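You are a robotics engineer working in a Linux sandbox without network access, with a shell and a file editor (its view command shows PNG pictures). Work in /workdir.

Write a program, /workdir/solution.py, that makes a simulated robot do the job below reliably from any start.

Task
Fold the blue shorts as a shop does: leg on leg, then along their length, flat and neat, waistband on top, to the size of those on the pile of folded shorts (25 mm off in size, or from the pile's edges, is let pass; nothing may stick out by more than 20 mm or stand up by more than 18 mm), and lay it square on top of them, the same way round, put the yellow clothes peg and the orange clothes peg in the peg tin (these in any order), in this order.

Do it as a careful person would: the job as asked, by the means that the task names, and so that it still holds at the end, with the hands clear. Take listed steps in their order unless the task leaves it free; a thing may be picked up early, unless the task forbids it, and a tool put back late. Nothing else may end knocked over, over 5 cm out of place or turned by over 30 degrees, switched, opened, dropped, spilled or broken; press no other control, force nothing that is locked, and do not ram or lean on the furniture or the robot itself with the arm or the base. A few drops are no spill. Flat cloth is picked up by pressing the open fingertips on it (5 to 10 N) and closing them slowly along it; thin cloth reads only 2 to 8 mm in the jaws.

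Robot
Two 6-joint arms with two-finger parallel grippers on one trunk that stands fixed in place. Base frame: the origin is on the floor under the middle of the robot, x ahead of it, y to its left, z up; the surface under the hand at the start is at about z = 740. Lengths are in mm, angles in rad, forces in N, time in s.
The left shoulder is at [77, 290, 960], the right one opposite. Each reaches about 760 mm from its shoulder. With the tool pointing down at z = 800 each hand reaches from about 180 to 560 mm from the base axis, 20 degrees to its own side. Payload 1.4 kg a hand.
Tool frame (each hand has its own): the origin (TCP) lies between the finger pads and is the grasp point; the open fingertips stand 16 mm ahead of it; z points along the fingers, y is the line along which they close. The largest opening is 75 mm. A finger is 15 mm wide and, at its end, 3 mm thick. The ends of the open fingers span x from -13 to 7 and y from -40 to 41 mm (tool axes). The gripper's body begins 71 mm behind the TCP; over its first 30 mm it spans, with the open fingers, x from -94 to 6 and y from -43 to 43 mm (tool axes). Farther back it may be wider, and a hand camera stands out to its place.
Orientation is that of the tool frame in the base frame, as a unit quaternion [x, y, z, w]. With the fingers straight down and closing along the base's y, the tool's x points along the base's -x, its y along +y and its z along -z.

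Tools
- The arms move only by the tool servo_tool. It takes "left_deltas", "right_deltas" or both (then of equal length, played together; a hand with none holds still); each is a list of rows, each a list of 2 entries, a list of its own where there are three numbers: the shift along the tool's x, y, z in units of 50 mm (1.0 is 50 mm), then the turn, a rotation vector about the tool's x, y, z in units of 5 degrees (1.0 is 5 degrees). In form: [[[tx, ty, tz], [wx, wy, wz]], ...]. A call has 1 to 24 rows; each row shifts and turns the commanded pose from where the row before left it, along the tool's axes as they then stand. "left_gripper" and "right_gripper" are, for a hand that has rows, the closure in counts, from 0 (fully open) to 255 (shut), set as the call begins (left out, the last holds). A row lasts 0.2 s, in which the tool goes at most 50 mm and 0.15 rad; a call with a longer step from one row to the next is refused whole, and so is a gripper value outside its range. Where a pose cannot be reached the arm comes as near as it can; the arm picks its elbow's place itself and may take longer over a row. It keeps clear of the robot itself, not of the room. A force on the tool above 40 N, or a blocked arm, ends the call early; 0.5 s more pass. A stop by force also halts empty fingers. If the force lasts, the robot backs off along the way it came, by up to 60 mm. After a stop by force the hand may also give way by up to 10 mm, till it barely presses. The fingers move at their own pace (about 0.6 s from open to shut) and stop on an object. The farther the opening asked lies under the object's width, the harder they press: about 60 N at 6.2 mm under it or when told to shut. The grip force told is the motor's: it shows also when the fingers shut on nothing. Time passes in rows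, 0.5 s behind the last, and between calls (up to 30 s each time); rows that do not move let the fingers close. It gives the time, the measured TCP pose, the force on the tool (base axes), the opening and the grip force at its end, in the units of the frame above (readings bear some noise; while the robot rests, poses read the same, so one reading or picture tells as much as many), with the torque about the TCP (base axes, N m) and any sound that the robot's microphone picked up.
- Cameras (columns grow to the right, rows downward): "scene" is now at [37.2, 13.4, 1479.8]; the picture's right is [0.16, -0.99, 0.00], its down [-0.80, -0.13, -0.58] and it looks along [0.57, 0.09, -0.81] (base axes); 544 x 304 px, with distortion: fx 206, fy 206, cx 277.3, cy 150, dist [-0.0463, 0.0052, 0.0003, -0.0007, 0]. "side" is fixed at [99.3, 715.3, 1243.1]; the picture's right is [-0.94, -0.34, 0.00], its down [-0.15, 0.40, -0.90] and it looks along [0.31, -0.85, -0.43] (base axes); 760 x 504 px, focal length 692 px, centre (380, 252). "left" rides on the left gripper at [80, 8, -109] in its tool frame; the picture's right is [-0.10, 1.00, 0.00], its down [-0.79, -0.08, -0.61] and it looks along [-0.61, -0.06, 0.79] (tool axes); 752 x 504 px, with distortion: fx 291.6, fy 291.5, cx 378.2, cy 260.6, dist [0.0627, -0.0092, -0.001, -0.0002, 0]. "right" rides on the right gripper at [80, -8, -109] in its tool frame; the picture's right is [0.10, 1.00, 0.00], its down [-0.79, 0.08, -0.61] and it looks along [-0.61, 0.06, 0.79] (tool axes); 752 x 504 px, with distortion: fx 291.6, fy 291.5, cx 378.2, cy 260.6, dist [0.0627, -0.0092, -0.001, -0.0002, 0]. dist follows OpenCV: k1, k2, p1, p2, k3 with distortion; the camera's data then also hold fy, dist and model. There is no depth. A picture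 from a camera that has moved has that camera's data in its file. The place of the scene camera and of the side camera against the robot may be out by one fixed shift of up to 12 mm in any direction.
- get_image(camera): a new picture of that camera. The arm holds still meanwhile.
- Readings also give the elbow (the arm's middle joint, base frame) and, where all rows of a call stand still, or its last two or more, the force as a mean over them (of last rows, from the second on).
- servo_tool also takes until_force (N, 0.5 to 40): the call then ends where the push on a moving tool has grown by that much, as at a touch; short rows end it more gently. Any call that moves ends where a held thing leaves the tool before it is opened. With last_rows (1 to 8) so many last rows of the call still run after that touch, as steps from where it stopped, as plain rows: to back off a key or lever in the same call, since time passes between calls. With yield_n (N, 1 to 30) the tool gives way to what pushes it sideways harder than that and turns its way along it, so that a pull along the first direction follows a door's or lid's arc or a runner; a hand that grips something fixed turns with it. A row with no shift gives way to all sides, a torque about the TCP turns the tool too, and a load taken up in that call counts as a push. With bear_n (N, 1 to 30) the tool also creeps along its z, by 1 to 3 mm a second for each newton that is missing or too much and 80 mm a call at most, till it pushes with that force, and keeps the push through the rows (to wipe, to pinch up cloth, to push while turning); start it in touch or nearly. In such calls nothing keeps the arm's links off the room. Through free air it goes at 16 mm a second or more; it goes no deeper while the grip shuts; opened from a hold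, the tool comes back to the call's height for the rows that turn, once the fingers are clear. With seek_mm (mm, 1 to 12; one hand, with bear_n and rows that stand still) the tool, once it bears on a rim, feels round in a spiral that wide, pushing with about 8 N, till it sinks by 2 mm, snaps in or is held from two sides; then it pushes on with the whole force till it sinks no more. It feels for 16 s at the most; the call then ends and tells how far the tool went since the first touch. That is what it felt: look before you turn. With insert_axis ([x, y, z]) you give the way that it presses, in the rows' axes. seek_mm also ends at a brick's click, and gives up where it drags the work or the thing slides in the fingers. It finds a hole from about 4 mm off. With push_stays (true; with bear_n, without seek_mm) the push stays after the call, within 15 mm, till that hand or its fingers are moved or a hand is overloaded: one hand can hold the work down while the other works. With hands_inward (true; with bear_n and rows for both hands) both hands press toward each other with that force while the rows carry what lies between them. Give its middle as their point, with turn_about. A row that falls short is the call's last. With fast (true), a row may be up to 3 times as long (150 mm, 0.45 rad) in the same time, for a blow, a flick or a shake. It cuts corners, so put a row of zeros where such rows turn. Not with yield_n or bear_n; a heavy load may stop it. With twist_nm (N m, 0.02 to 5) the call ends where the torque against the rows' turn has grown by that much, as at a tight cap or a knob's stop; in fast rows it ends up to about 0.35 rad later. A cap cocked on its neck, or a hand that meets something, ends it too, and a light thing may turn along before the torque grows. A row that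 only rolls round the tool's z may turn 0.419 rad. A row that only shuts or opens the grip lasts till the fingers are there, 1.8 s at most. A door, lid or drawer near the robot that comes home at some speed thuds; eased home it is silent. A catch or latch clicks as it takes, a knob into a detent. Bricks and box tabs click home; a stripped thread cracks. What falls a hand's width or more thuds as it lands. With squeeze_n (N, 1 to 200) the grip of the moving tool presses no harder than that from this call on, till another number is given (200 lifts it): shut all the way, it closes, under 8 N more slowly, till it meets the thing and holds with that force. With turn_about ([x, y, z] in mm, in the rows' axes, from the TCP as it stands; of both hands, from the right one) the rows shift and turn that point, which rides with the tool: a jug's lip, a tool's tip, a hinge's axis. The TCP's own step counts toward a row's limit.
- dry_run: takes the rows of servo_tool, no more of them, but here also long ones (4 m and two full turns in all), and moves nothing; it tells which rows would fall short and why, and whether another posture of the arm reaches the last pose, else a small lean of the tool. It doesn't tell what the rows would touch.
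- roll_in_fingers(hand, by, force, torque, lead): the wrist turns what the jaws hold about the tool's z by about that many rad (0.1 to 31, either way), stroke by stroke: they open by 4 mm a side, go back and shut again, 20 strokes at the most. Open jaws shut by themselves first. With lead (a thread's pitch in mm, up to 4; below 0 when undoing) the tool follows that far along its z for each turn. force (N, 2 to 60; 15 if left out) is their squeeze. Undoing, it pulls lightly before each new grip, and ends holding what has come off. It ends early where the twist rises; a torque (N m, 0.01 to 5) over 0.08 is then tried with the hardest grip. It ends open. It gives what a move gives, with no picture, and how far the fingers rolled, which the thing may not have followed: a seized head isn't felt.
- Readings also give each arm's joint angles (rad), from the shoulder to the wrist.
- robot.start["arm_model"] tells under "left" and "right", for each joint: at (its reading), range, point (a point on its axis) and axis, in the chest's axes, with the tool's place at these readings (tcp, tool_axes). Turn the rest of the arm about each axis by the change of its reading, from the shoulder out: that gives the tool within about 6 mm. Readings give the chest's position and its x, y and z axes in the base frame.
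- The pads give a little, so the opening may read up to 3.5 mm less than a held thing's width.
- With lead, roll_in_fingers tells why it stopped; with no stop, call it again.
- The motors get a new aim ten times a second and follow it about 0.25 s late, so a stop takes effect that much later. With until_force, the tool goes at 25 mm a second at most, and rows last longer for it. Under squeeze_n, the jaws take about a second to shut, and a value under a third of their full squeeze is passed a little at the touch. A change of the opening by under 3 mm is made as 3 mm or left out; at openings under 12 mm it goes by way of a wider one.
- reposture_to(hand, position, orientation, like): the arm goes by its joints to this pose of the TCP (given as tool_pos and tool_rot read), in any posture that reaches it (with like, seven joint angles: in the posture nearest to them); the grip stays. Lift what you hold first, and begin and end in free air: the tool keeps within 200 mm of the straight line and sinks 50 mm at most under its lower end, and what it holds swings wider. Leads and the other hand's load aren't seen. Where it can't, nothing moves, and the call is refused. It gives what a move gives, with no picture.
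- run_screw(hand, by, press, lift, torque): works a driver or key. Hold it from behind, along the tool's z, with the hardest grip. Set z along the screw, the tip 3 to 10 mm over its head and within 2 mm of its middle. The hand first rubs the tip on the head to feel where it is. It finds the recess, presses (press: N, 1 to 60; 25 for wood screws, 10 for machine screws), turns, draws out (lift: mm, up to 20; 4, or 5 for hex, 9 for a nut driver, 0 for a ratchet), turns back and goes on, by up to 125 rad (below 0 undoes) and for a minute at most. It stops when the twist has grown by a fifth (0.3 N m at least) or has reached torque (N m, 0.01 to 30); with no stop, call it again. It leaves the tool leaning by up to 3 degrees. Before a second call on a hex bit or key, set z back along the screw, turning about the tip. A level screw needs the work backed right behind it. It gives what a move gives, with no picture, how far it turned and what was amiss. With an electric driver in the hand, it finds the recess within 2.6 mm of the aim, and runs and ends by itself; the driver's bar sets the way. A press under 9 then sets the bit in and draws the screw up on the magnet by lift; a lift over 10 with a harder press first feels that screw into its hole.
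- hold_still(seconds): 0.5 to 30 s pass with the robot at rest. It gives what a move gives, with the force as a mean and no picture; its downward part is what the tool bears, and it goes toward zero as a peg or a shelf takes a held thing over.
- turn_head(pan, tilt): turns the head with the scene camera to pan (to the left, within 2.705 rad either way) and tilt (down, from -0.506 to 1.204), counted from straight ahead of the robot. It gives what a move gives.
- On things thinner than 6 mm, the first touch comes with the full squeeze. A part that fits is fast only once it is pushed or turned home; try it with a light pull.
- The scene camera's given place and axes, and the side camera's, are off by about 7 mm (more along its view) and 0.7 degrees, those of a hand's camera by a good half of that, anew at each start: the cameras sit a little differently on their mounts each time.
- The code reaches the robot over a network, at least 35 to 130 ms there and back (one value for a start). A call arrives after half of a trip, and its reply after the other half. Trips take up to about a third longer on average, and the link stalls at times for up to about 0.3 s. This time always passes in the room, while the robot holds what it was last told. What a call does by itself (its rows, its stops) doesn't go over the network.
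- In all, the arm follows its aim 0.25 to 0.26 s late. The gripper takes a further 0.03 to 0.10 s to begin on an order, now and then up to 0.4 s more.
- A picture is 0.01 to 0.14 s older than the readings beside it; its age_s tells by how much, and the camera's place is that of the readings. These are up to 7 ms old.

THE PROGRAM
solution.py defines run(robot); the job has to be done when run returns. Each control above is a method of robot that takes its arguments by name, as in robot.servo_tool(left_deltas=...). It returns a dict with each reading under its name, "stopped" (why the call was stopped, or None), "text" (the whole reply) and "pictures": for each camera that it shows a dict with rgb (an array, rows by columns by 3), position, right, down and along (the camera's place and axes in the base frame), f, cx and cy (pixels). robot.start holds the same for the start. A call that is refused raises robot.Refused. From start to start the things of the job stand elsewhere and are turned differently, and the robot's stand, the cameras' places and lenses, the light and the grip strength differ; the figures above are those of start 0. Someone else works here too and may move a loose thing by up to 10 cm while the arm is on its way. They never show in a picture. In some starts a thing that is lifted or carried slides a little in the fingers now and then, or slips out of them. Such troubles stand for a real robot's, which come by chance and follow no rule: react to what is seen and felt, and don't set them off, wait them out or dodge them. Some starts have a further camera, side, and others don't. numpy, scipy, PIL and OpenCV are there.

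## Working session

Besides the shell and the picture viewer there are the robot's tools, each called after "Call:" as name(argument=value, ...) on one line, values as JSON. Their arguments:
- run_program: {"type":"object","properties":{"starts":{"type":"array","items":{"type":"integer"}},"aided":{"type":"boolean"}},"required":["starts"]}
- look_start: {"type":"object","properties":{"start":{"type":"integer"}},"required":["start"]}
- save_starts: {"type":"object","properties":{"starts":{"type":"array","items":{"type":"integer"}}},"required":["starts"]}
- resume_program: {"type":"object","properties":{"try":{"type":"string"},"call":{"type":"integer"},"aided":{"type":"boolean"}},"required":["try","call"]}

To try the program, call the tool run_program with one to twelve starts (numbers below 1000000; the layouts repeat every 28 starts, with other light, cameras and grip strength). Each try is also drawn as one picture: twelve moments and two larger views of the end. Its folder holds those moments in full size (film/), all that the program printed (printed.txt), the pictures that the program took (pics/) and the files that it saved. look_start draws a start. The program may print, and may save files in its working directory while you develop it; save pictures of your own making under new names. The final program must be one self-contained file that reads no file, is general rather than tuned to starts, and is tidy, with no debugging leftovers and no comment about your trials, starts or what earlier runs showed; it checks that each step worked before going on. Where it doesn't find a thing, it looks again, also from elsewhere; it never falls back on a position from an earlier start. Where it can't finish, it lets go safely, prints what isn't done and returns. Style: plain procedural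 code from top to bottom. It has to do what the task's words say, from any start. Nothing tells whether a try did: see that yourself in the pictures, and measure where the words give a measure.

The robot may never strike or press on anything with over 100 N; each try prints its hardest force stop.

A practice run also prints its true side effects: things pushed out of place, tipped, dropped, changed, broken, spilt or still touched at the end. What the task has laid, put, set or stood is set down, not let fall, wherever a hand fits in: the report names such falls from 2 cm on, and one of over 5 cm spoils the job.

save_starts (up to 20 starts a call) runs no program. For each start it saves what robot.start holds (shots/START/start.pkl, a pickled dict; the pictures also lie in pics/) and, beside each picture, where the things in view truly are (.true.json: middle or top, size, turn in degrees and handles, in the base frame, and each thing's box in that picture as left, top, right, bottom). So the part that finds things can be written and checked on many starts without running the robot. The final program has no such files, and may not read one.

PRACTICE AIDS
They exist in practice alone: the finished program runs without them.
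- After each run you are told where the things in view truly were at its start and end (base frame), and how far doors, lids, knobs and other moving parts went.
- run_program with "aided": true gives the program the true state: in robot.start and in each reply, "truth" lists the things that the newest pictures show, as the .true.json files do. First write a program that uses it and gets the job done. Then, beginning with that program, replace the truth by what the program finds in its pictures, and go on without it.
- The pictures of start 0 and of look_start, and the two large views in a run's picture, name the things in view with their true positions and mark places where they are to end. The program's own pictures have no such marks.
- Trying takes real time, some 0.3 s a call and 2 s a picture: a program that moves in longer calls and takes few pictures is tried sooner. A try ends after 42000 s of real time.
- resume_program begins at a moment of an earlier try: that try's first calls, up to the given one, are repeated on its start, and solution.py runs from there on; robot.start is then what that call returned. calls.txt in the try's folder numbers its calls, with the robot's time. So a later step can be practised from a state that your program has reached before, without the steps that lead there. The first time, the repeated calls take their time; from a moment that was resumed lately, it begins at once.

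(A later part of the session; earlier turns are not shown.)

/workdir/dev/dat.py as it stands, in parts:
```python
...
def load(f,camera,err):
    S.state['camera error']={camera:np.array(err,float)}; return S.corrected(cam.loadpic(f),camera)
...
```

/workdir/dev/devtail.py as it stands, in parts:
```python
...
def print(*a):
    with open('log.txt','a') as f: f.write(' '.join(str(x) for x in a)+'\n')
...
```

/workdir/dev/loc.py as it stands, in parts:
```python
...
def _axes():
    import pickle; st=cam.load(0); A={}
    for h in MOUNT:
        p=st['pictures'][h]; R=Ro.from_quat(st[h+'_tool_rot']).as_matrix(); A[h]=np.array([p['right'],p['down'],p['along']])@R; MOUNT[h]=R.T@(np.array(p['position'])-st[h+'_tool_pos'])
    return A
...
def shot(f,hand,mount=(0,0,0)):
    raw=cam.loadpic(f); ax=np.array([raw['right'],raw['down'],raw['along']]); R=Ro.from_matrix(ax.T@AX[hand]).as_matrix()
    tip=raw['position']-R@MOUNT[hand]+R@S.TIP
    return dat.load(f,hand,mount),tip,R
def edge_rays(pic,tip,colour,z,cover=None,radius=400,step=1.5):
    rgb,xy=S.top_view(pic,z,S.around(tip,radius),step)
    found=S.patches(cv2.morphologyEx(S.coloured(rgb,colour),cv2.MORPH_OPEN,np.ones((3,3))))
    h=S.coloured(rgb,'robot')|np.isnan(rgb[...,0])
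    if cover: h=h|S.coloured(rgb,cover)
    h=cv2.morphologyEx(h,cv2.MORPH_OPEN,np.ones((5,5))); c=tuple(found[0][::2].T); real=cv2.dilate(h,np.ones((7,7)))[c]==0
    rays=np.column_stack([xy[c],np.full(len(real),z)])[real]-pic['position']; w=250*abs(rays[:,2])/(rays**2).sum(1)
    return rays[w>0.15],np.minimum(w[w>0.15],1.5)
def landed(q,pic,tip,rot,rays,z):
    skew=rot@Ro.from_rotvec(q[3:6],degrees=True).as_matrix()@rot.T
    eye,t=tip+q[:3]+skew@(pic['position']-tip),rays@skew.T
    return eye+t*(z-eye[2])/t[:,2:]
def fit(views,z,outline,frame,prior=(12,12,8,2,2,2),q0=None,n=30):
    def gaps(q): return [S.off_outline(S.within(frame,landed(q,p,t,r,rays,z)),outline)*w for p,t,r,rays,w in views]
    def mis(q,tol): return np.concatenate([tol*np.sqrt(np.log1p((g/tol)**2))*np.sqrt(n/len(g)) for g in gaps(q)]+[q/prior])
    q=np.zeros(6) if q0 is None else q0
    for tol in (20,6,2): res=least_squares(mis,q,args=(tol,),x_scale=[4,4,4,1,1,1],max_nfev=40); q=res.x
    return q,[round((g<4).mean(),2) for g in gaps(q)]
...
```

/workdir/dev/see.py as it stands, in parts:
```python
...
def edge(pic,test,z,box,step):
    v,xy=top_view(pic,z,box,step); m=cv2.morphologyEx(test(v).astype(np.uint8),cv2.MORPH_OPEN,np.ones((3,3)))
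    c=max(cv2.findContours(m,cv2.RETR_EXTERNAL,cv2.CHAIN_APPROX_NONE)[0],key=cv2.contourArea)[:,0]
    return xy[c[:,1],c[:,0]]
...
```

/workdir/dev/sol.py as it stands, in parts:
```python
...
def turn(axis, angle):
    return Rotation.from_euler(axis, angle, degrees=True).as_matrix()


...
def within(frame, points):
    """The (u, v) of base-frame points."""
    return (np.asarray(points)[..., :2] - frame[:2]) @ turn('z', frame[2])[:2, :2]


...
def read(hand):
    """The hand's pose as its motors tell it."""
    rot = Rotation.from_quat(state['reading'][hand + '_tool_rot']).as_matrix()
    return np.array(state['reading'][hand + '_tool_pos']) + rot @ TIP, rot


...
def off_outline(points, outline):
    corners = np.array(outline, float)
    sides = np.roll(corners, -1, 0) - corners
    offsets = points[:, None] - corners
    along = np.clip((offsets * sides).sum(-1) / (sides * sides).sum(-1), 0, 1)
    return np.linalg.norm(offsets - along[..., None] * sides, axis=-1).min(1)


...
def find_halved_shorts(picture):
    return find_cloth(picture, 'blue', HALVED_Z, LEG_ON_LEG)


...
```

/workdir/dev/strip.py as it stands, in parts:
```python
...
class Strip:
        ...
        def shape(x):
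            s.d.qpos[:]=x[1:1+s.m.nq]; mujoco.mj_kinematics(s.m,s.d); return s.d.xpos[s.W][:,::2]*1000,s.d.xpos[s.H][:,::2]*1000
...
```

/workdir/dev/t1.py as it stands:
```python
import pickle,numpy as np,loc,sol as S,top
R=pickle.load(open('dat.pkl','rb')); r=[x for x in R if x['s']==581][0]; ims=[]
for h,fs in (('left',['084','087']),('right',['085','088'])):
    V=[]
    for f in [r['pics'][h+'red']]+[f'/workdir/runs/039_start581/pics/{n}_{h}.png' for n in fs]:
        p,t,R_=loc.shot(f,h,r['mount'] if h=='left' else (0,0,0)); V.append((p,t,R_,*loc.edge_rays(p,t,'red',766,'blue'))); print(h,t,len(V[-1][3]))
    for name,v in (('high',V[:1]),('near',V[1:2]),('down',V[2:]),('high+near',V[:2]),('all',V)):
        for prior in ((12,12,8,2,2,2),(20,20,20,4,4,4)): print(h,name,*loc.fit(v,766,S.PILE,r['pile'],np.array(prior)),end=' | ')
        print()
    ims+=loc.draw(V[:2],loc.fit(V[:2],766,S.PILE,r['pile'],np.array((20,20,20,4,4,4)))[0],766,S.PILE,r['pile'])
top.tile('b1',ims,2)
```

View /workdir/view/b1.png

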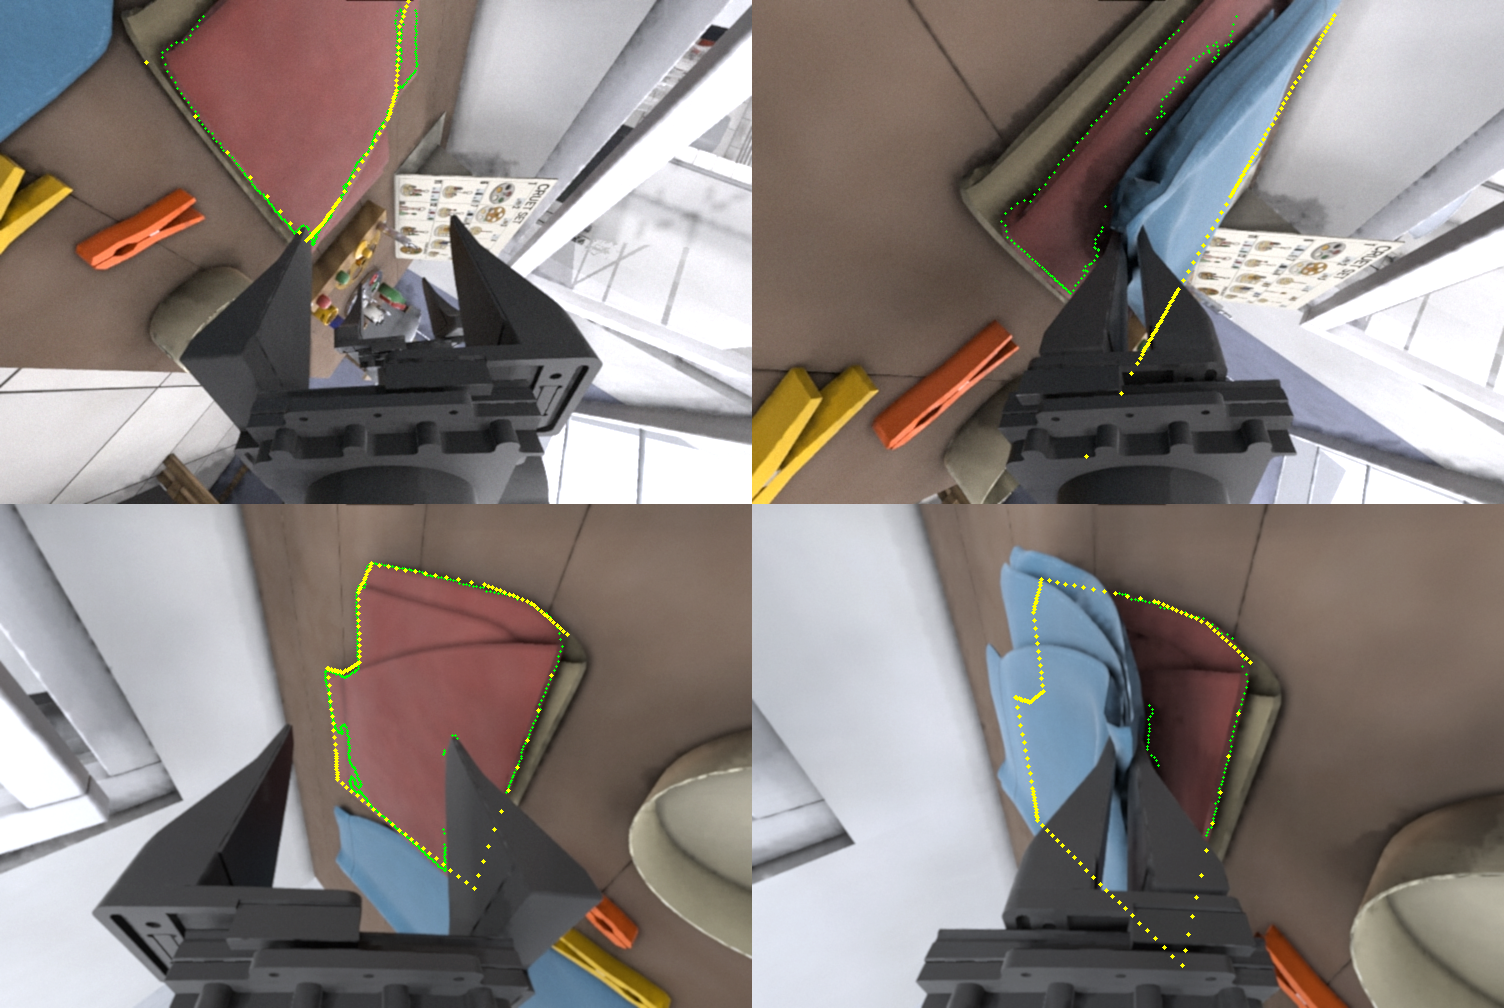

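```bash
cd /workdir/dev; cat > t2.py <<'E'
import pickle,numpy as np,sol as S
np.set_printoptions(precision=2,suppress=True,linewidth=200)
R=pickle.load(open('dat.pkl','rb'))
def reg(name,Y,F,keys):
    X=np.c_[np.ones(len(Y)),np.array([F[k] for k in keys]).T]; b=np.linalg.lstsq(X,Y,rcond=None)[0]; r=Y-X@b
    se=np.sqrt(np.diag(np.linalg.inv(X.T@X))*(r@r)/(len(Y)-X.shape[1]))
    print(f'{name}: mean {Y.mean():.1f} sd {Y.std():.1f} -> {r.std():.1f} const {b[0]:.1f}',*[f'{k} {x:.2f}({s:.2f})' for k,x,s in zip(keys,b[1:],se[1:])]); return r
F={f'{k}{j}':np.array([r['E'][k][j] for r in R]) for k in ('leftblue','rightblue','leftred','rightred') for j in range(6)}
F['hands']=np.array([-r['handskew']*217 for r in R])
F['eL']=eL=np.array([np.polyval(r['edges'][1],r['h'][0][1])-r['h'][0][0] for r in R]); F['eR']=eR=np.array([np.polyval(r['edges'][1],r['h'][1][1])-r['h'][1][0] for r in R])
F['near']=np.array([-r['edges'][1][0]*217 for r in R]); F['left']=np.array([r['edges'][0][0]*217 for r in R]); F['far']=np.array([-r['edges'][2][0]*217 for r in R])
F['pskew']=(F['left']+F['far'])/2-F['near']
F['lenL']=np.array([np.polyval(r['edges'][2],-40)-np.polyval(r['edges'][1],-40) for r in R]); F['lenR']=np.array([np.polyval(r['edges'][2],-190)-np.polyval(r['edges'][1],-190) for r in R])
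F['pL']=np.array([S.within(r['frame'],r['P'][0])[0] for r in R]); F['pR']=np.array([S.within(r['frame'],r['P'][1])[0] for r in R])
if __name__=='__main__':
    reg('eL',eL,F,['leftred0','leftred1','leftred2']); reg('eR',eR,F,['rightred0','rightred1','rightred2'])
    reg('pskew',F['pskew'],F,['leftblue0','rightblue0','hands','pL','pR']); reg('pskew',F['pskew'],F,['leftblue0','rightblue0','near','leftblue1'])
    reg('lenL',F['lenL'],F,['leftblue0','rightblue0','pL']); reg('lenR',F['lenR'],F,['leftblue0','rightblue0','pR'])
    print(np.corrcoef([F[k] for k in ('eL','eR','lenL','lenR','pskew')]))
E
python3 t2.py
```

```text
eL: mean -17.6 sd 13.5 -> 7.7 const -35.7 leftred0 -0.68(0.18) leftred1 0.89(0.17) leftred2 -0.28(0.11)
eR: mean -15.5 sd 7.0 -> 5.9 const -19.7 rightred0 -0.54(0.17) rightred1 0.24(0.20) rightred2 0.07(0.09)
pskew: mean 19.0 sd 16.6 -> 10.1 const -54.6 leftblue0 -1.29(0.26) rightblue0 1.38(0.35) hands -0.16(0.24) pL 0.65(0.42) pR -0.32(0.45)
pskew: mean 19.0 sd 16.6 -> 8.1 const 21.3 leftblue0 -0.63(0.24) rightblue0 1.05(0.23) near -0.51(0.12) leftblue1 -1.33(0.35)
lenL: mean 262.1 sd 8.5 -> 7.2 const 336.3 leftblue0 0.59(0.17) rightblue0 -0.31(0.19) pL -0.34(0.26)
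lenR: mean 276.8 sd 11.1 -> 8.8 const 473.0 leftblue0 -0.30(0.21) rightblue0 1.00(0.24) pR -0.94(0.34)
[[ 1.   -0.15 -0.4  -0.18  0.2 ]
 [-0.15  1.    0.38 -0.09 -0.3 ]
 [-0.4   0.38  1.    0.21 -0.55]
 [-0.18 -0.09  0.21  1.    0.68]
 [ 0.2  -0.3  -0.55  0.68  1.  ]]
```

```bash
cd /workdir/dev; cat > prep.py <<'E'
import pickle,numpy as np,cv2,loc,dat,sol as S
R=pickle.load(open('dat.pkl','rb'))
for r in R:
    sc=dat.load(r['pics']['halved'],'scene',r['err']); fr,_,edge=S.find_halved_shorts(sc)
    r['outline']=cv2.approxPolyDP(edge.astype(np.float32),2,True)[:,0]; r['V']={}
    for h in S.HANDS:
        for c,z in (('red',766),('blue',748)):
            p,t,R_=loc.shot(r['pics'][h+c],h,r['mount'] if h=='left' else (0,0,0)); rays,w=loc.edge_rays(p,t,c,z)
            r['V'][h+c]=(dict(position=p['position']),t,R_,rays,w)
pickle.dump(R,open('dat2.pkl','wb'))
E
python3 prep.py; cat > t3.py <<'E'
import pickle,numpy as np,sol as S,t2
R=t2.R
np.set_printoptions(precision=0,suppress=True,linewidth=250)
o=np.argsort([r['s']%28 for r in R])
print('L  ',np.array([R[i]['s']%28 for i in o]))
for k,h in enumerate(S.HANDS):
    z=np.array([R[i]['P0'][k][2]-R[i]['E'][h+'blue'][2] for i in o]); e=np.array([R[i]['E'][h+'blue'][2] for i in o]); print(h,'read z at press',(z-744).astype(int),z.std(),'\n est z',e.astype(int),np.corrcoef(z,e)[0,1].round(2))
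    z=np.array([R[i]['rel'][k][2]-R[i]['E'][h+'red'][2] for i in o]); e=np.array([R[i]['E'][h+'red'][2] for i in o]); print(h,'read z at release',(z-783).astype(int),z.std(),'\n est z',e.astype(int))
E
python3 t3.py; nproc
```

```text
L   [ 0  1  1  2  3  4  4  5  6  6  7  8  8  9  9  9  9 10 10 10 11 11 11 12 12 14 15 16 16 16 17 19 20 21 21 22 23 24 26 26 26]
left read z at press [ 4  3  3  3  4  1  1  3  5  5  7  5  5  2  2  2  2  2  3  3 12 11 11  3  5  6  5  7  7  8  4  0  5  8  7  4  7  2  8  7  8] 2.8128201450416572 
 est z [ -3  -3  -4  -2  -3   1   1  -1   2  -5  -4   0  -5   1   4   0   0   5  -1  -2 -11  -7  -4  -4  -4  -2  -4  -2  -2  -7   2   5  -5  -2   1   3  -6   3  -5  -4  -5] -0.71
left read z at release [ 24  -8 -10   5  25   5  14  17   4  13  12  17   8  -2 -17 -17 -13  -1   3   1  28  28  28  15   7   1   9  23  24  24  12  -5   6   1  -1  18  13   0  20  25  24] 12.602795644644809 
 est z [ -6  24  23   2   0   3   2  -4   8   2   6  -3   6  21  37  31  32  11  16  12 -12 -12 -13  -1   3   7   7  -2 -18 -14  14  22   1   8  16  -3  -6  14  -7 -16 -15]
right read z at press [ 4 13 12  4  9  1  2  8  6  5  2  4  4  2  2  1  2  2  1  0  3  4  4  6  4  7  5 12 12 12  5 10  8 10  7  5  3 10  5  3  3] 3.567985082518974 
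 est z [ -2  -6  -7   5  -9   2  -2  -8  -4   1  -1  -4   4   6   4   9   0   6  -6   2   2  -1   0   0   5   2  -2  -8 -11 -10  -3  -9  -4 -12 -10   0   3   2   3   3  -1] -0.72
right read z at release [  6  34  29  -4  38  -1   6  24  15  18   1   8   2   5   5 -12   7  -6  -3  -2  -2  16  10  13  11   5  23  29  26  34  16  33  24  23  23  10   4  14   3   8   7] 12.305500479797585 
 est z [  2 -31 -21   4 -27   1   0 -17  -9 -13  11  -4  -3   8   6  13   2  11   4  10  -1 -10 -11  -4   0  -4 -17 -26 -23 -30  -7 -19 -20 -15 -14  -2  -4  -7   3  -3  -3]
2
```

```bash
cd /workdir/dev; cat > t4.py <<'E'
import pickle,sys,numpy as np,sol as S,t2,loc
from scipy.optimize import least_squares
from multiprocessing import Pool
R=pickle.load(open('dat2.pkl','rb')); F=t2.F
def joint(r,c,st,sr,sc,n=30,wmin=0.15,z=None):
    z0,outline,frame=(766,S.PILE,r['pile']) if c=='red' else (748,r['outline'],np.zeros(3)); z=z or z0
    V=[]
    for h in S.HANDS:
        p,t,R_,rays,w=r['V'][h+c]; k=np.nonzero(w>wmin)[0][::3]; V.append((p,t,R_,rays[k],w[k]))
    def each(q): return [q[6*i:6*i+6]+[*q[12:14],0,0,0,0] for i in (0,1)]
    prior=np.array([st,st,st,sr,sr,sr]*2+[sc,sc])
    def mis(q,tol):
        G=[S.off_outline(S.within(frame,loc.landed(e,p,t,R_,rays,z)),outline)*w for e,(p,t,R_,rays,w) in zip(each(q),V)]
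        return np.concatenate([tol*np.sqrt(np.log1p((g/tol)**2))*np.sqrt(n/len(g)) for g in G]+[q/prior])
    q=np.zeros(14)
    for tol in (20,6,2): q=least_squares(mis,q,args=(tol,),x_scale=prior,max_nfev=25).x
    return each(q)
def score(c,E):
    u=lambda r,e,f:(S.turn('z',r[f][2]).T@e[:3])
    f='pile' if c=='red' else 'frame'
    D=np.array([[u(r,r['E'][h+c],f)-u(r,e,f) for h,e in zip(S.HANDS,es)] for r,es in zip(R,E)]); E=np.array(E)
    if c=='red':
        a,b=F['eL']+D[:,0,0],F['eR']+D[:,1,0]; v=np.array([np.polyval(r['edges'][0],40)-r['h'][0][1] for r in R])+D[:,0,1]
        return 'eL %.1f±%.1f eR %.1f±%.1f diff %.1f mean %.1f vL %.1f±%.1f'%(a.mean(),a.std(),b.mean(),b.std(),(a-b).std(),((a+b)/2).std(),v.mean(),v.std())+' est sd %s %s'%(E[:,0].std(0).round(1),E[:,1].std(0).round(1))
    a,b=F['lenL']-D[:,0,0]*0.93-D[:,1,0]*0.07,F['lenR']-D[:,1,0]*0.76-D[:,0,0]*0.24; p=F['pskew']+(D[:,0,0]-D[:,1,0])
    return 'lenL %.1f±%.1f lenR %.1f±%.1f pskew %.1f±%.1f'%(a.mean(),a.std(),b.mean(),b.std(),p.mean(),p.std())+' est sd %s %s'%(E[:,0].std(0).round(1),E[:,1].std(0).round(1))
def job(a): return a,score(a[0],[joint(r,*a) for r in R])
if __name__=='__main__':
    for c in ('red','blue'):
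        print(c,'old ',score(c,[[r['E'][h+c] for h in S.HANDS] for r in R])); print(c,'zero',score(c,[[np.zeros(6)]*2]*len(R)))
    A=[(c,st,sr,sc) for c in ('red','blue') for st,sr,sc in ((0.1,3,4),(0.5,2,2),(1,2,1),(1,2,4),(2,2,2),(4,2,4))]
    with Pool(2) as P:
        for a,s in P.imap(job,A): print(a,s,flush=True)
E
time OMP_NUM_THREADS=1 python3 t4.py
```

```text
red old  eL -17.6±13.5 eR -15.5±7.0 diff 16.1 mean 7.1 vL 11.8±7.1 est sd [ 7.2  8.6 13.6  2.4  1.7  2.8] [ 6.2  5.  11.6  2.2  1.   2.5]
red zero eL -23.9±12.8 eR -21.4±6.6 diff 14.3 mean 7.2 vL 29.0±8.3 est sd [0. 0. 0. 0. 0. 0.] [0. 0. 0. 0. 0. 0.]
blue old  lenL 262.1±8.5 lenR 276.8±11.1 pskew 19.0±16.6 est sd [7.  4.1 3.5 2.3 1.3 2.5] [6.4 7.5 5.3 1.9 1.5 2.4]
blue zero lenL 263.7±8.2 lenR 279.1±10.5 pskew 20.0±11.2 est sd [0. 0. 0. 0. 0. 0.] [0. 0. 0. 0. 0. 0.]
('red', 0.1, 3, 4) eL -17.7±13.5 eR -15.2±6.6 diff 14.3 mean 7.8 vL 22.0±8.6 est sd [5.6 4.7 0.  2.9 4.  3.2] [5.6 4.7 0.  3.9 1.9 3.3]
('red', 0.5, 2, 2) eL -19.5±12.6 eR -17.1±6.4 diff 14.3 mean 7.0 vL 24.6±8.0 est sd [3.8 3.4 0.2 3.  3.8 3.1] [4.  3.4 0.1 3.8 1.6 3. ]
('red', 1, 2, 1) eL -21.5±12.4 eR -19.3±6.2 diff 14.2 mean 6.8 vL 26.9±8.0 est sd [1.6 1.9 0.7 3.  3.8 3.1] [2.2 2.  0.6 3.7 1.5 3. ]
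('red', 1, 2, 4) eL -17.5±13.0 eR -15.2±6.5 diff 14.2 mean 7.4 vL 21.4±8.8 est sd [5.1 5.5 0.8 2.9 3.7 3.1] [5.5 4.8 0.6 3.7 1.8 3.1]
('red', 2, 2, 2) eL -18.5±12.5 eR -16.3±6.4 diff 14.4 mean 6.8 vL 22.0±9.1 est sd [4.1 5.4 2.8 2.9 3.3 3. ] [5.1 3.9 2.2 3.6 1.4 2.9]
('red', 4, 2, 4) eL -17.3±12.9 eR -15.4±6.9 diff 15.3 mean 6.9 vL 14.8±7.6 est sd [6.3 8.9 7.4 2.7 2.3 2.8] [6.1 4.8 6.2 3.  1.2 2.8]
('blue', 0.1, 3, 4) lenL 262.7±7.8 lenR 278.0±9.7 pskew 20.0±11.2 est sd [4.2 4.  0.  3.  1.7 2.5] [4.2 4.1 0.  2.5 2.8 2.8]
('blue', 0.5, 2, 2) lenL 263.2±7.8 lenR 278.5±9.9 pskew 19.9±11.2 est sd [1.5 3.  0.4 2.8 1.6 2.4] [1.6 3.4 0.3 2.2 2.7 2.7]
('blue', 1, 2, 1) lenL 263.5±8.0 lenR 278.7±10.2 pskew 19.7±11.1 est sd [0.6 2.5 1.  2.9 1.6 2.4] [0.9 3.9 0.9 2.2 2.6 2.6]
('blue', 1, 2, 4) lenL 262.9±7.1 lenR 278.0±9.4 pskew 19.7±11.1 est sd [2.9 3.4 1.  2.8 1.6 2.5] [3.2 4.6 0.9 2.3 2.4 2.6]
('blue', 2, 2, 2) lenL 263.2±7.7 lenR 278.2±9.9 pskew 19.5±11.0 est sd [1.6 3.4 1.8 2.8 1.5 2.4] [1.8 5.9 2.4 2.2 2.  2.5]
('blue', 4, 2, 4) lenL 262.6±7.5 lenR 277.5±9.7 pskew 19.4±12.1 est sd [3.9 3.8 2.7 2.5 1.4 2.4] [3.3 6.9 4.2 2.1 1.6 2.4]
real	1m52.236s
user	3m6.061s
sys	0m0.140s
```

```bash
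cd /workdir/dev; python3 - <<'E'
import re
t=open('loc.py').read()
t=t.replace("def gaps(q): return [S.off_outline(S.within(frame,landed(q,p,t,r,rays,z)),outline)*w for p,t,r,rays,w in views]",
"def gaps(q): return [gap(q,v,z,outline,frame) for v in views]")
t=t.replace("def fit(","""def gap(q,view,z,outline,frame):
    pic,tip,rot,rays,w=view
    skew=rot@Ro.from_rotvec(q[3:6],degrees=True).as_matrix()@rot.T
    eye,t=tip+q[:3]+skew@(pic['position']-tip),rays@skew.T
    return S.off_outline(S.within(frame,eye+t*(z-eye[2])/t[:,2:]),outline)*w*(pic['position'][2]-z)/max(eye[2]-z,1)
def fit(""")
open('loc.py','w').write(t)
E
python3 t1.py
```

```text
left [ 469.3 -155.2  910.6] 270
left [ 517.6 -159.8  792.6] 136
left [ 504.9 -160.5  789.7] 141
left high [-12.9  17.1  31.6  -1.8   1.5   0.6] [np.float64(0.65)] | left high [-3.4 17.8 77.9  4.9  6.1  0.5] [np.float64(0.77)] | 
left near [-0.8  3.   0.5  8.5  6.4 -2.1] [np.float64(0.62)] | left near [ 1.3  3.8  2.8 15.3 12.1  3.1] [np.float64(0.63)] | 
left down [-1.8 -1.   1.   8.6  6.8 -0.7] [np.float64(0.49)] | left down [-0.5 -0.6  1.2 16.2 13.2  5.1] [np.float64(0.57)] | 
left high+near [-4.5 14.1 15.8 -0.9  0.2 -1.2] [np.float64(0.62), np.float64(0.5)] | left high+near [ 2.3 68.1 68.6  4.   0.5  0.4] [np.float64(0.66), np.float64(0.57)] | 
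left all [-9.2 44.6 45.1  0.6  1.7  1.6] [np.float64(0.62), np.float64(0.55), np.float64(0.48)] | left all [-10.1  19.   68.8  12.1  25.9  13. ] [np.float64(0.51), np.float64(0.68), np.float64(0.6)] | 
right [ 502.9 -363.2  896.4] 385
right [ 509.  -361.7  814.9] 88
right [ 494.7 -361.3  811.1] 70
right high [  2.4   2.5 -10.3  -0.9   1.6  -0.2] [np.float64(0.79)] | right high [  2.3   2.5 -11.8  -0.6   1.6  -0. ] [np.float64(0.79)] | 
right near [-1.9  3.8  5.4 -2.7  2.6 -1.3] [np.float64(0.8)] | right near [ 2.3  5.7  3.8 -7.4  4.1 -2.5] [np.float64(0.8)] | 
right down [-3.4  3.9  5.9 -2.3  2.9 -1.2] [np.float64(0.84)] | right down [-0.3  5.8  6.7 -6.7  4.7 -2.2] [np.float64(0.84)] | 
right high+near [ 1.3  5.1 -3.4 -1.7  2.7 -0.9] [np.float64(0.79), np.float64(0.8)] | right high+near [ 1.3  5.1 -3.3 -1.8  2.8 -0.9] [np.float64(0.79), np.float64(0.8)] | 
right all [ 0.9  5.2 -2.5 -1.8  2.9 -1. ] [np.float64(0.79), np.float64(0.8), np.float64(0.84)] | right all [ 0.9  5.2 -2.4 -1.8  2.9 -1.1] [np.float64(0.78), np.float64(0.8), np.float64(0.84)] | 
```

View /workdir/view/b1.png

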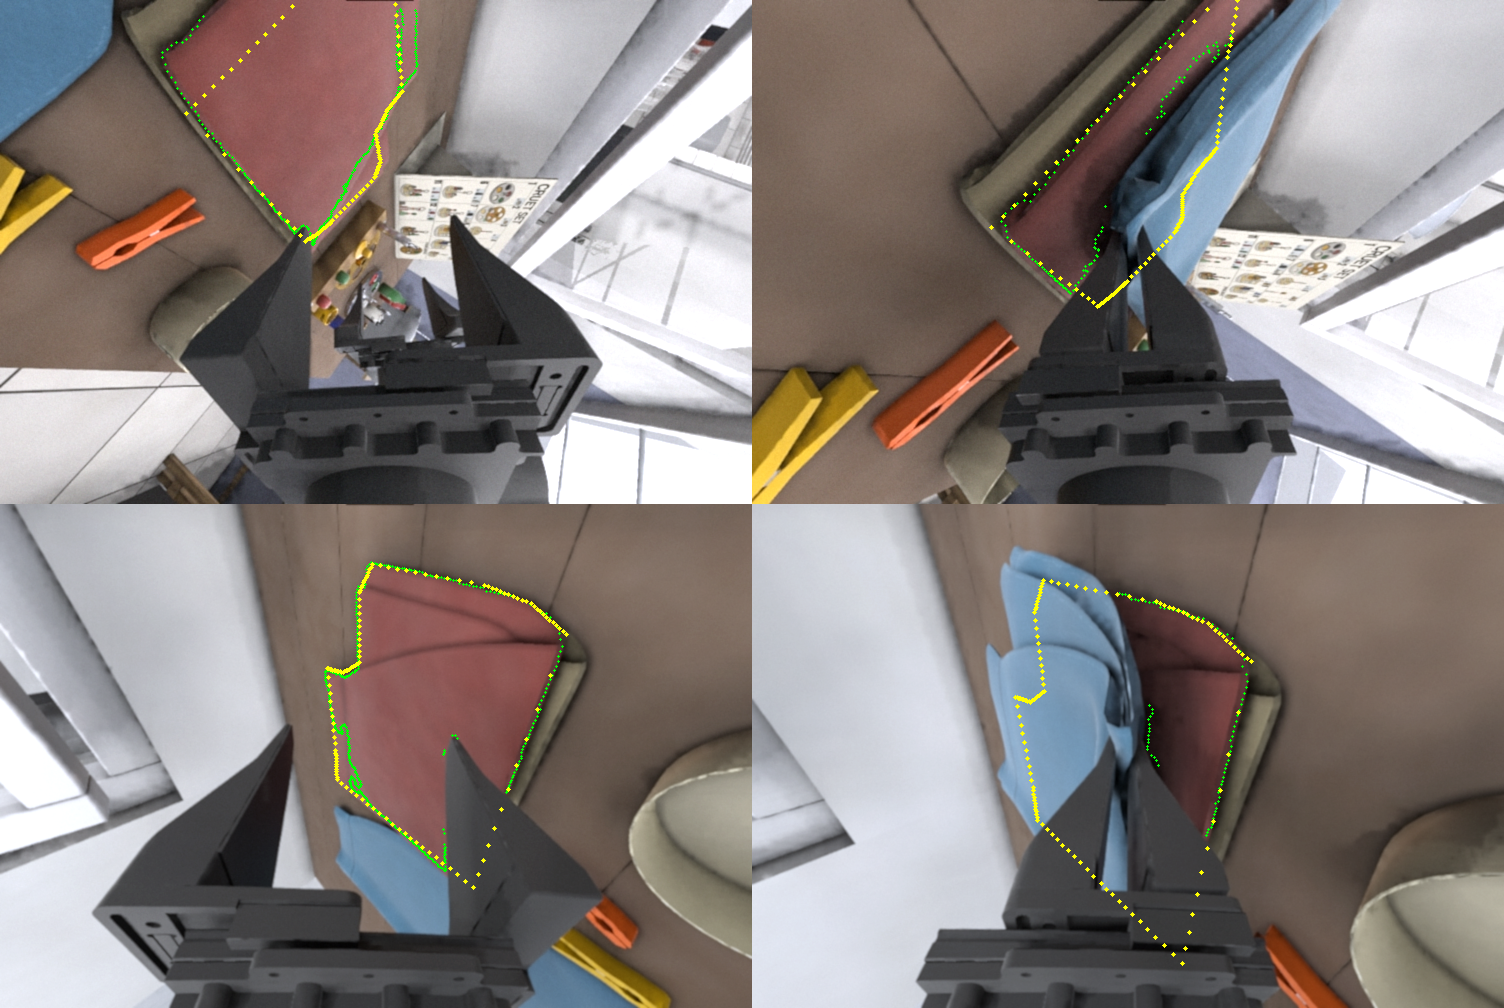

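```bash
cd /workdir/dev; cat > t5.py <<'E'
import numpy as np,sol as S,t2
from t2 import R,F,reg
rd=lambda r,key,k,c:r[key][k]-r['E'][S.HANDS[k]+c][:3]
for k,n in enumerate('LR'):
    F['z'+n]=np.array([rd(r,'rel',k,'red')[2]-783 for r in R]); F['u'+n]=np.array([S.within(r['pile'],rd(r,'rel',k,'red'))[0] for r in R]); F['v'+n]=np.array([S.within(r['pile'],rd(r,'rel',k,'red'))[1] for r in R])
    F['n'+n]=np.array([np.polyval(r['edges'][1],r['h'][k][1]) for r in R]); F['pv'+n]=np.array([S.within(r['frame'],rd(r,'P',k,'blue'))[1] for r in R])
    F['e0'+n]=F['n'+n]-F['u'+n]
F['sep']=F['vL']-F['vR']; F['sep0']=F['pvL']-F['pvR']; F['dsep']=F['sep']-F['sep0']; F['px']=np.array([r['pile'][0] for r in R]); F['ph']=np.array([r['pile'][2] for r in R]); F['py']=np.array([r['pile'][1] for r in R])
F['errx']=np.array([r['err'][0] for r in R]);F['erry']=np.array([r['err'][1] for r in R]);F['errz']=np.array([r['err'][2] for r in R])
T=np.array([S.within(r['tpile'],r['pile']) for r in R]); F['pu'],F['pv']=T.T; F['pa']=np.array([r['pile'][2]-r['tpile'][2] for r in R])
print({k:(F[k].mean().round(1),F[k].std().round(1)) for k in ('sep','sep0','dsep','pu','pv','pa','uL','uR','zL','zR')})
keys=['zL','zR','dsep','px','py','ph','pu','pv','pa','uL','uR','vL','vR','pskew','lenL','lenR']+[f'{h}{c}{j}' for h in S.HANDS for c in ('red','blue') for j in (3,4,5)]
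F['v0']=np.array([np.polyval(r['edges'][0],40) for r in R])-F['vL']
F['neck']=np.array([r['reps'][-1][1][4,0] for r in R])
if __name__=='__main__':
  for y in ('e0L','e0R','v0','pskew','lenL','lenR'):
    ch=[]
    for _ in range(4):
        def sd(ks):
            X=np.c_[np.ones(len(R)),np.array([F[k] for k in ks]).T]; return (F[y]-X@np.linalg.lstsq(X,F[y],rcond=None)[0]).std()
        cand=[k for k in keys if k not in ch and k not in ('pskew','lenL','lenR')]+(['leftblue0','rightblue0','pL','pR','pvL','pvR'] if y in('pskew','lenL','lenR') else [])
        ch.append(min(cand,key=lambda k:sd(ch+[k]))); reg(y,F[y],F,ch)
  reg('e0L',F['e0L'],F,['zL','dsep','pu']);reg('e0R',F['e0R'],F,['zR','dsep','pu'])
E
python3 t5.py
```

```text
{'sep': (np.float64(208.8), np.float64(13.1)), 'sep0': (np.float64(210.3), np.float64(8.7)), 'dsep': (np.float64(-1.5), np.float64(14.3)), 'pu': (np.float64(1.5), np.float64(3.8)), 'pv': (np.float64(-2.4), np.float64(3.7)), 'pa': (np.float64(-0.1), np.float64(0.5)), 'uL': (np.float64(19.7), np.float64(7.0)), 'uR': (np.float64(18.6), np.float64(8.1)), 'zL': (np.float64(9.3), np.float64(12.6)), 'zR': (np.float64(12.2), np.float64(12.3))}
e0L: mean -23.9 sd 12.8 -> 8.9 const -20.7 leftblue3 3.99(0.62)
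e0L: mean -23.9 sd 12.8 -> 7.5 const -8.7 leftblue3 4.70(0.56) uR -0.62(0.16)
e0L: mean -23.9 sd 12.8 -> 7.0 const -23.1 leftblue3 3.93(0.63) uR -0.63(0.15) vL -0.33(0.14)
e0L: mean -23.9 sd 12.8 -> 6.7 const -24.9 leftblue3 4.01(0.60) uR -0.48(0.16) vL -0.32(0.14) pa 4.75(2.42)
e0R: mean -21.4 sd 6.6 -> 5.9 const -14.5 uR -0.37(0.12)
e0R: mean -21.4 sd 6.6 -> 5.7 const -13.7 uR -0.42(0.12) dsep -0.11(0.07)
e0R: mean -21.4 sd 6.6 -> 5.5 const -9.3 uR -0.45(0.12) dsep -0.15(0.07) py 0.04(0.02)
e0R: mean -21.4 sd 6.6 -> 5.3 const -8.4 uR -0.42(0.12) dsep -0.14(0.07) py 0.04(0.02) rightred5 -0.54(0.36)
v0: mean 29.0 sd 8.3 -> 6.0 const 4.1 vL -0.59(0.10)
v0: mean 29.0 sd 8.3 -> 5.3 const 10.6 vL -0.51(0.09) leftred4 1.62(0.52)
v0: mean 29.0 sd 8.3 -> 4.6 const 17.6 vL -0.33(0.10) leftred4 1.67(0.46) dsep -0.22(0.06)
v0: mean 29.0 sd 8.3 -> 4.3 const 13.8 vL -0.44(0.10) leftred4 2.58(0.56) dsep -0.23(0.06) leftblue3 -1.24(0.49)
pskew: mean 19.0 sd 16.6 -> 13.9 const 22.6 rightblue0 1.42(0.35)
pskew: mean 19.0 sd 16.6 -> 10.6 const 20.8 rightblue0 1.50(0.27) leftblue0 -1.29(0.25)
pskew: mean 19.0 sd 16.6 -> 9.5 const -95.5 rightblue0 1.64(0.25) leftblue0 -1.26(0.22) vR -0.47(0.16)
pskew: mean 19.0 sd 16.6 -> 8.9 const -101.5 rightblue0 1.72(0.24) leftblue0 -1.19(0.22) vR -0.49(0.15) leftblue4 2.57(1.18)
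lenL: mean 262.1 sd 8.5 -> 7.6 const 263.0 leftblue0 0.54(0.17)
lenL: mean 262.1 sd 8.5 -> 6.7 const 430.2 leftblue0 0.58(0.16) pR -0.81(0.24)
lenL: mean 262.1 sd 8.5 -> 6.4 const 407.3 leftblue0 0.56(0.15) pR -0.69(0.24) pv 0.59(0.29)
lenL: mean 262.1 sd 8.5 -> 5.9 const 412.2 leftblue0 0.43(0.15) pR -0.71(0.23) pv 0.64(0.28) rightblue5 1.02(0.44)
lenR: mean 276.8 sd 11.1 -> 9.4 const 117.9 pvR -0.64(0.17)
lenR: mean 276.8 sd 11.1 -> 8.6 const 138.4 pvR -0.57(0.16) rightblue0 0.63(0.22)
lenR: mean 276.8 sd 11.1 -> 7.9 const 135.9 pvR -0.69(0.16) rightblue0 0.63(0.21) pvL 0.74(0.30)
lenR: mean 276.8 sd 11.1 -> 7.4 const 71.0 pvR -0.94(0.18) rightblue0 0.71(0.20) pvL 0.68(0.29) rightblue3 -2.05(0.89)
e0L: mean -23.9 sd 12.8 -> 9.3 const -32.4 zL 0.76(0.15) dsep -0.16(0.11) pu 0.85(0.51)
e0R: mean -21.4 sd 6.6 -> 6.0 const -23.7 zR 0.08(0.11) dsep -0.14(0.09) pu 0.80(0.28)
```

```bash
cd /workdir/dev; cat > t6.py <<'E'
import numpy as np,sol as S,t2,t5
from t2 import R,F,reg
np.set_printoptions(precision=1,suppress=True,linewidth=250)
for i in np.argsort([r['s']%28 for r in R],kind='stable'):
    r=R[i]; print('L%-2d'%(r['s']%28),*[' '.join('%3.0f'%x for x in r['E'][k][:3])+' '+' '.join('%4.1f'%x for x in r['E'][k][3:])+' |' for k in ('leftblue','leftred','rightblue','rightred')],'e0 %3.0f %3.0f z %3.0f %3.0f'%tuple(F[k][i] for k in ('e0L','e0R','zL','zR')))
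reg('e0L',F['e0L'],F,['zL','leftblue3','uL','pu']); reg('e0R',F['e0R'],F,['zR','rightblue3','uR','pu'])
F['lenL0']=F['lenL']-F['leftblue0'];F['lenR0']=F['lenR']-F['rightblue0']
reg('lenL0',F['lenL0'],F,['leftblue3','leftblue5','leftblue0']);reg('lenR0',F['lenR0'],F,['rightblue3','rightblue5','rightblue0'])
reg('pskew',F['pskew'],F,['leftblue0','rightblue0','leftblue3','rightblue3','leftblue5','rightblue5'])
E
python3 t6.py
```

```text
{'sep': (np.float64(208.8), np.float64(13.1)), 'sep0': (np.float64(210.3), np.float64(8.7)), 'dsep': (np.float64(-1.5), np.float64(14.3)), 'pu': (np.float64(1.5), np.float64(3.8)), 'pv': (np.float64(-2.4), np.float64(3.7)), 'pa': (np.float64(-0.1), np.float64(0.5)), 'uL': (np.float64(19.7), np.float64(7.0)), 'uR': (np.float64(18.6), np.float64(8.1)), 'zL': (np.float64(9.3), np.float64(12.6)), 'zR': (np.float64(12.2), np.float64(12.3))}
L0   -5  -2  -3 -0.4 -0.1 -5.2 |  -7  20  -6 -2.5 -2.8 -0.8 | -13  11  -2  2.1 -0.1 -3.9 |  -8  14   2  2.9 -0.3 -2.8 | e0 -27 -24 z  24   6
L1    8   4  -3 -3.0 -2.2  1.3 | -21  18  24 -5.6 -3.5  1.2 |  -7  -4  -6 -2.7  1.9  1.4 | -12  11 -31  2.3  1.1  2.7 | e0 -38 -21 z  -8  34
L1    5  -1  -4 -3.9 -1.4  1.1 |  -1   5  23 -2.3 -3.5 -2.0 |   2  -6  -7 -2.9  2.8  0.9 |   5   4 -21 -1.3 -0.3  0.5 | e0 -36  -9 z -10  29
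L2   -6  -2  -2 -2.2 -1.3 -4.3 | -10  13   2 -2.6 -2.7 -1.2 |   4  10   5  0.7  2.3  0.9 | -12   6   4  3.5  0.6  3.3 | e0 -23 -18 z   5  -4
L3   -7   0  -3  1.0 -0.8 -5.6 |  -9  24  -0  1.2  0.0 -1.8 |  -7 -11  -9 -3.5  2.0 -1.7 |  -3   7 -27 -1.6  0.3 -0.1 | e0 -26 -23 z  25  38
L4   -4   1   1 -1.5 -0.7 -6.2 | -13  21   3 -3.4 -3.7 -3.3 |  -6   7   2  2.1  1.2 -1.0 | -11   9   1  3.3  1.0  0.7 | e0 -29  -4 z   5  -1
L4   -4  -1   1 -1.7 -1.4 -5.8 | -13  16   2 -4.1 -4.2 -3.7 |  -2   3  -2  1.1  1.2 -0.8 |  -9   2  -0  2.9  1.2  0.5 | e0 -33 -27 z  14   6
L5    2   2  -1 -0.9 -0.4 -0.8 | -10  17  -4 -5.1 -2.8  2.9 | -10  -4  -8 -1.3  2.6  1.2 |  -4   8 -17 -1.2  0.6  1.4 | e0 -32 -24 z  17  24
L6    0   3   2 -1.9  1.5  2.2 |   2  14   8 -0.6  0.2  1.4 |   5   7  -4 -1.7  1.2 -3.5 |   3   8  -9  0.3 -0.4 -2.1 | e0 -20 -12 z   4  15
L6    4  -6  -5 -0.3  1.8  1.2 |   2   6   2 -0.9 -0.6  1.1 |  -2   9   1 -1.9  1.4 -2.8 |  -8  16 -13  1.1 -0.5 -0.6 | e0 -33 -17 z  13  18
L7    1   8  -4  0.9  0.7 -1.0 | -11  31   6 -2.3  1.7  3.3 |  -1   8  -1  2.4 -0.4 -0.1 |  -4   9  11  3.3 -0.7  0.6 | e0  -4 -23 z  12   1
L8    1  -4  -5  1.0 -0.6  0.1 |   4  17   6  0.6  0.2  3.3 |  -3   0   4  1.0  3.0 -1.8 | -10   5  -3  2.3  1.7 -0.3 | e0 -17 -24 z   8   2
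L8   -1   2   0  0.7  0.1  0.4 |  -8  28  -3 -3.1 -2.4  3.8 |  -7   2  -4  1.2  1.7 -1.8 | -10   8  -4  2.0  1.1  0.3 | e0 -18 -19 z  17   8
L9    8  -5   0 -4.5 -0.9 -0.6 |  -7   0  31 -2.2 -3.6 -5.5 |   7   5   9  2.0  0.6  3.0 |  -6   1  13  3.5 -0.0  4.1 | e0 -52 -11 z -17 -12
L9    6  -4   4 -5.7 -0.3 -1.5 |  -2  10  37 -1.4 -4.2 -7.5 |   1   7   4  1.4  1.1  2.8 |  -3   2   6  3.6 -0.4  4.4 | e0 -42 -20 z -17   5
L9    5  -2   1 -5.0 -1.2 -0.7 | -12  -8  21 -4.0 -3.8 -4.2 |   2   2   6  1.9  1.4  2.6 |  -7  -3   8  3.7 -0.0  3.8 | e0 -49 -27 z  -2   5
L9    7  -3   0 -5.1 -0.9 -1.3 |   1   7  32 -2.0 -3.2 -6.3 |   5   8   0  1.1  1.0  2.0 |   2   2   2  4.1 -0.6  3.8 | e0 -46 -22 z -13   7
L10   6   2   5 -2.0 -0.7 -2.3 |  -3  16  11 -1.4 -3.3 -4.5 |  -0  10   6  3.2  3.0 -1.2 |  -5   5  11  5.5  0.5  1.6 | e0 -14 -13 z  -1  -6
L10   1  -2  -2 -1.8 -0.9 -2.5 | -22  17  12 -4.5 -4.2 -1.3 |   1  10   2  3.5  1.3 -0.5 | -17   0  10  5.9  1.3  2.1 | e0 -34 -35 z   1  -2
L10 -11  -3  -1 -4.3 -0.9 -2.4 | -15  18  16 -5.1 -4.0 -2.0 |  20  28  -6  2.0  1.7 -3.3 |   5  16   4  5.7  0.9  2.0 | e0 -19 -14 z   3  -3
L11  -7   2  -4  3.1  2.5 -2.7 |  -2  30 -13  0.7 -0.8  1.2 |  -3  -2   0 -0.5 -0.2 -2.7 |  -5   4 -11  2.9 -0.9 -0.6 | e0  -3 -17 z  28  10
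L11 -17   2 -11  0.7  0.9 -4.7 |   4  28 -12  2.3  0.9  0.2 |   1   1   2 -0.4  0.7 -2.7 |  -3   2  -1  2.3 -1.8 -1.3 | e0  -0 -18 z  28  -2
L11  -9   0  -7  2.8  2.0 -3.3 |   2  28 -12  2.1  1.3  0.5 |  -2   9  -1 -1.5  0.7 -3.3 |  -2  10 -10  1.9 -0.9 -1.2 | e0  -1 -22 z  28  16
L12  -1  -8  -4 -0.5  0.0 -5.1 | -17   9  -1 -4.4 -4.0 -3.5 |  -5   3  -0 -1.6  2.4  4.2 | -15   1  -4  1.1  0.3  7.4 | e0 -32 -24 z  15  13
L12  -0  -3  -4 -1.0  0.7 -6.2 | -14  14   3 -4.3 -2.4 -3.5 |  -1  -2   5 -0.6  1.3  6.1 | -15  -1   0  2.0 -0.4  8.2 | e0 -25 -34 z   7  11
L14   2   3  -2 -0.6  1.5  0.5 |  -1  10   7 -0.3  0.5  0.9 |   1   7   2  0.7  3.4  3.8 | -10   9  -4  3.7  1.7  6.0 | e0 -29 -26 z   1   5
L15   0   1  -4 -1.5  0.0  1.8 |  -2  15   7 -0.5 -0.5  1.6 |  -9   6  -2 -0.1  4.4  0.2 |  -7  16 -17 -0.1  1.6  1.5 | e0 -27 -24 z   9  23
L16 -13  -9  -2  2.8  1.6 -0.8 |  -4  11 -18  2.4 -1.4  0.8 |  -7 -13 -11 -2.9  6.0 -0.5 |   0  -2 -23 -2.4  1.9 -1.0 | e0 -11 -15 z  24  26
L16 -10  -1  -7  2.4 -0.6 -1.8 |  -7  24 -14 -0.1 -1.3  1.9 | -13  -3 -10 -3.2  5.2 -0.8 |  -4  11 -30 -2.4  2.2 -1.0 | e0 -20 -16 z  24  34
L16 -12   5  -2  1.5 -0.5 -2.2 |  -6  32  -2  0.9  1.1  1.6 |  -1 -11  -8 -3.0  5.3 -1.6 |   5   4 -26 -1.4  1.3 -0.9 | e0 -13 -30 z  23  29
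L17  -4   5   2 -0.1 -0.6 -2.6 | -13  33  14  0.2  0.1  0.5 |  -7   8  -3  0.6  3.3 -3.6 |  -5  10  -7 -0.2  1.2 -3.2 | e0 -13 -30 z  12  16
L19   6   0   5 -3.9 -1.6 -1.4 |   2  13  22 -0.8 -3.4 -4.3 |  -3  -9  -9 -2.6  2.6  3.6 |   5   5 -19 -2.4  0.1  3.8 | e0 -27 -20 z  -5  33
L20  -1  -3  -5 -0.1  0.9  2.3 |  -0   9   1  1.3 -0.4  2.4 |  -9   3  -4 -1.3  3.4  3.2 | -12  12 -20  0.3  2.0  4.6 | e0 -36 -30 z   6  24
L21   8   3  -2 -0.7  2.6  1.5 | -19  17   8 -6.6 -0.5  1.9 |  -3   4 -12 -1.5  2.5 -2.1 |  -3   6 -15  0.2  2.5  0.1 | e0 -13 -21 z   1  23
L21  13   2   1  0.7  3.0  1.2 | -13  16  16 -3.8 -0.4  0.4 |  -6  -2 -10  0.1  2.5 -1.2 |   2   2 -14 -0.1  1.5  0.4 | e0  -7 -22 z  -1  23
L22  -5   3   3 -1.0 -0.4 -0.7 |  -8  19  -3 -3.8 -3.1  2.4 |  -7  -0   0  0.0 -0.4 -0.0 |  -7   5  -2  1.3 -0.4  1.2 | e0 -21 -26 z  18  10
L23 -12  -4  -6  1.7  1.2 -6.4 | -12  21  -6 -2.1 -1.6 -3.0 | -12   5   3  1.5  1.9  0.5 | -16   7  -4  2.2  0.8  2.3 | e0 -32 -22 z  13   4
L24   3  13   3 -2.6 -1.9 -3.0 |   1  19  14 -0.1 -2.0 -3.3 |   1  -0   2 -0.9  3.0  2.9 |  -2   3  -7  1.3  0.9  3.7 | e0 -31 -15 z   0  14
L26 -11  -4  -5  0.9  1.1  0.0 |  -3  25  -7 -0.4 -1.5  1.8 |   9   2   3 -0.7  2.8  0.3 |  -9  -3   3  3.4  0.6  2.8 | e0 -12 -28 z  20   3
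L26 -10  -1  -4  1.3  1.4 -0.4 |  -1  20 -16  2.1 -1.9  0.9 |  -7  12   3  0.8  2.3  0.8 | -19  11  -3  3.4  0.2  2.8 | e0 -24 -29 z  25   8
L26   1   2  -5  2.0  0.4 -2.0 |   5  15 -15  2.1 -0.5  0.4 |  -8   8  -1  0.4  0.4  0.4 |  -9   8  -3  2.6 -0.1  1.9 | e0 -12 -21 z  24   7
e0L: mean -23.9 sd 12.8 -> 7.9 const -20.5 zL 0.16(0.20) leftblue3 4.37(1.33) uL -0.16(0.23) pu 1.19(0.53)
e0R: mean -21.4 sd 6.6 -> 5.7 const -15.3 zR -0.21(0.16) rightblue3 -1.35(1.11) uR -0.23(0.16) pu 0.35(0.33)
lenL0: mean 263.7 sd 8.3 -> 7.5 const 262.3 leftblue3 0.30(0.66) leftblue5 -0.68(0.57) leftblue0 -0.29(0.24)
lenR0: mean 279.3 sd 10.0 -> 9.8 const 278.7 rightblue3 0.41(0.90) rightblue5 0.43(0.67) rightblue0 -0.26(0.26)
pskew: mean 19.0 sd 16.6 -> 10.5 const 21.0 leftblue0 -1.48(0.40) rightblue0 1.37(0.36) leftblue3 -0.52(1.26) rightblue3 0.31(1.09) leftblue5 0.67(0.90) rightblue5 -0.19(0.86)
```

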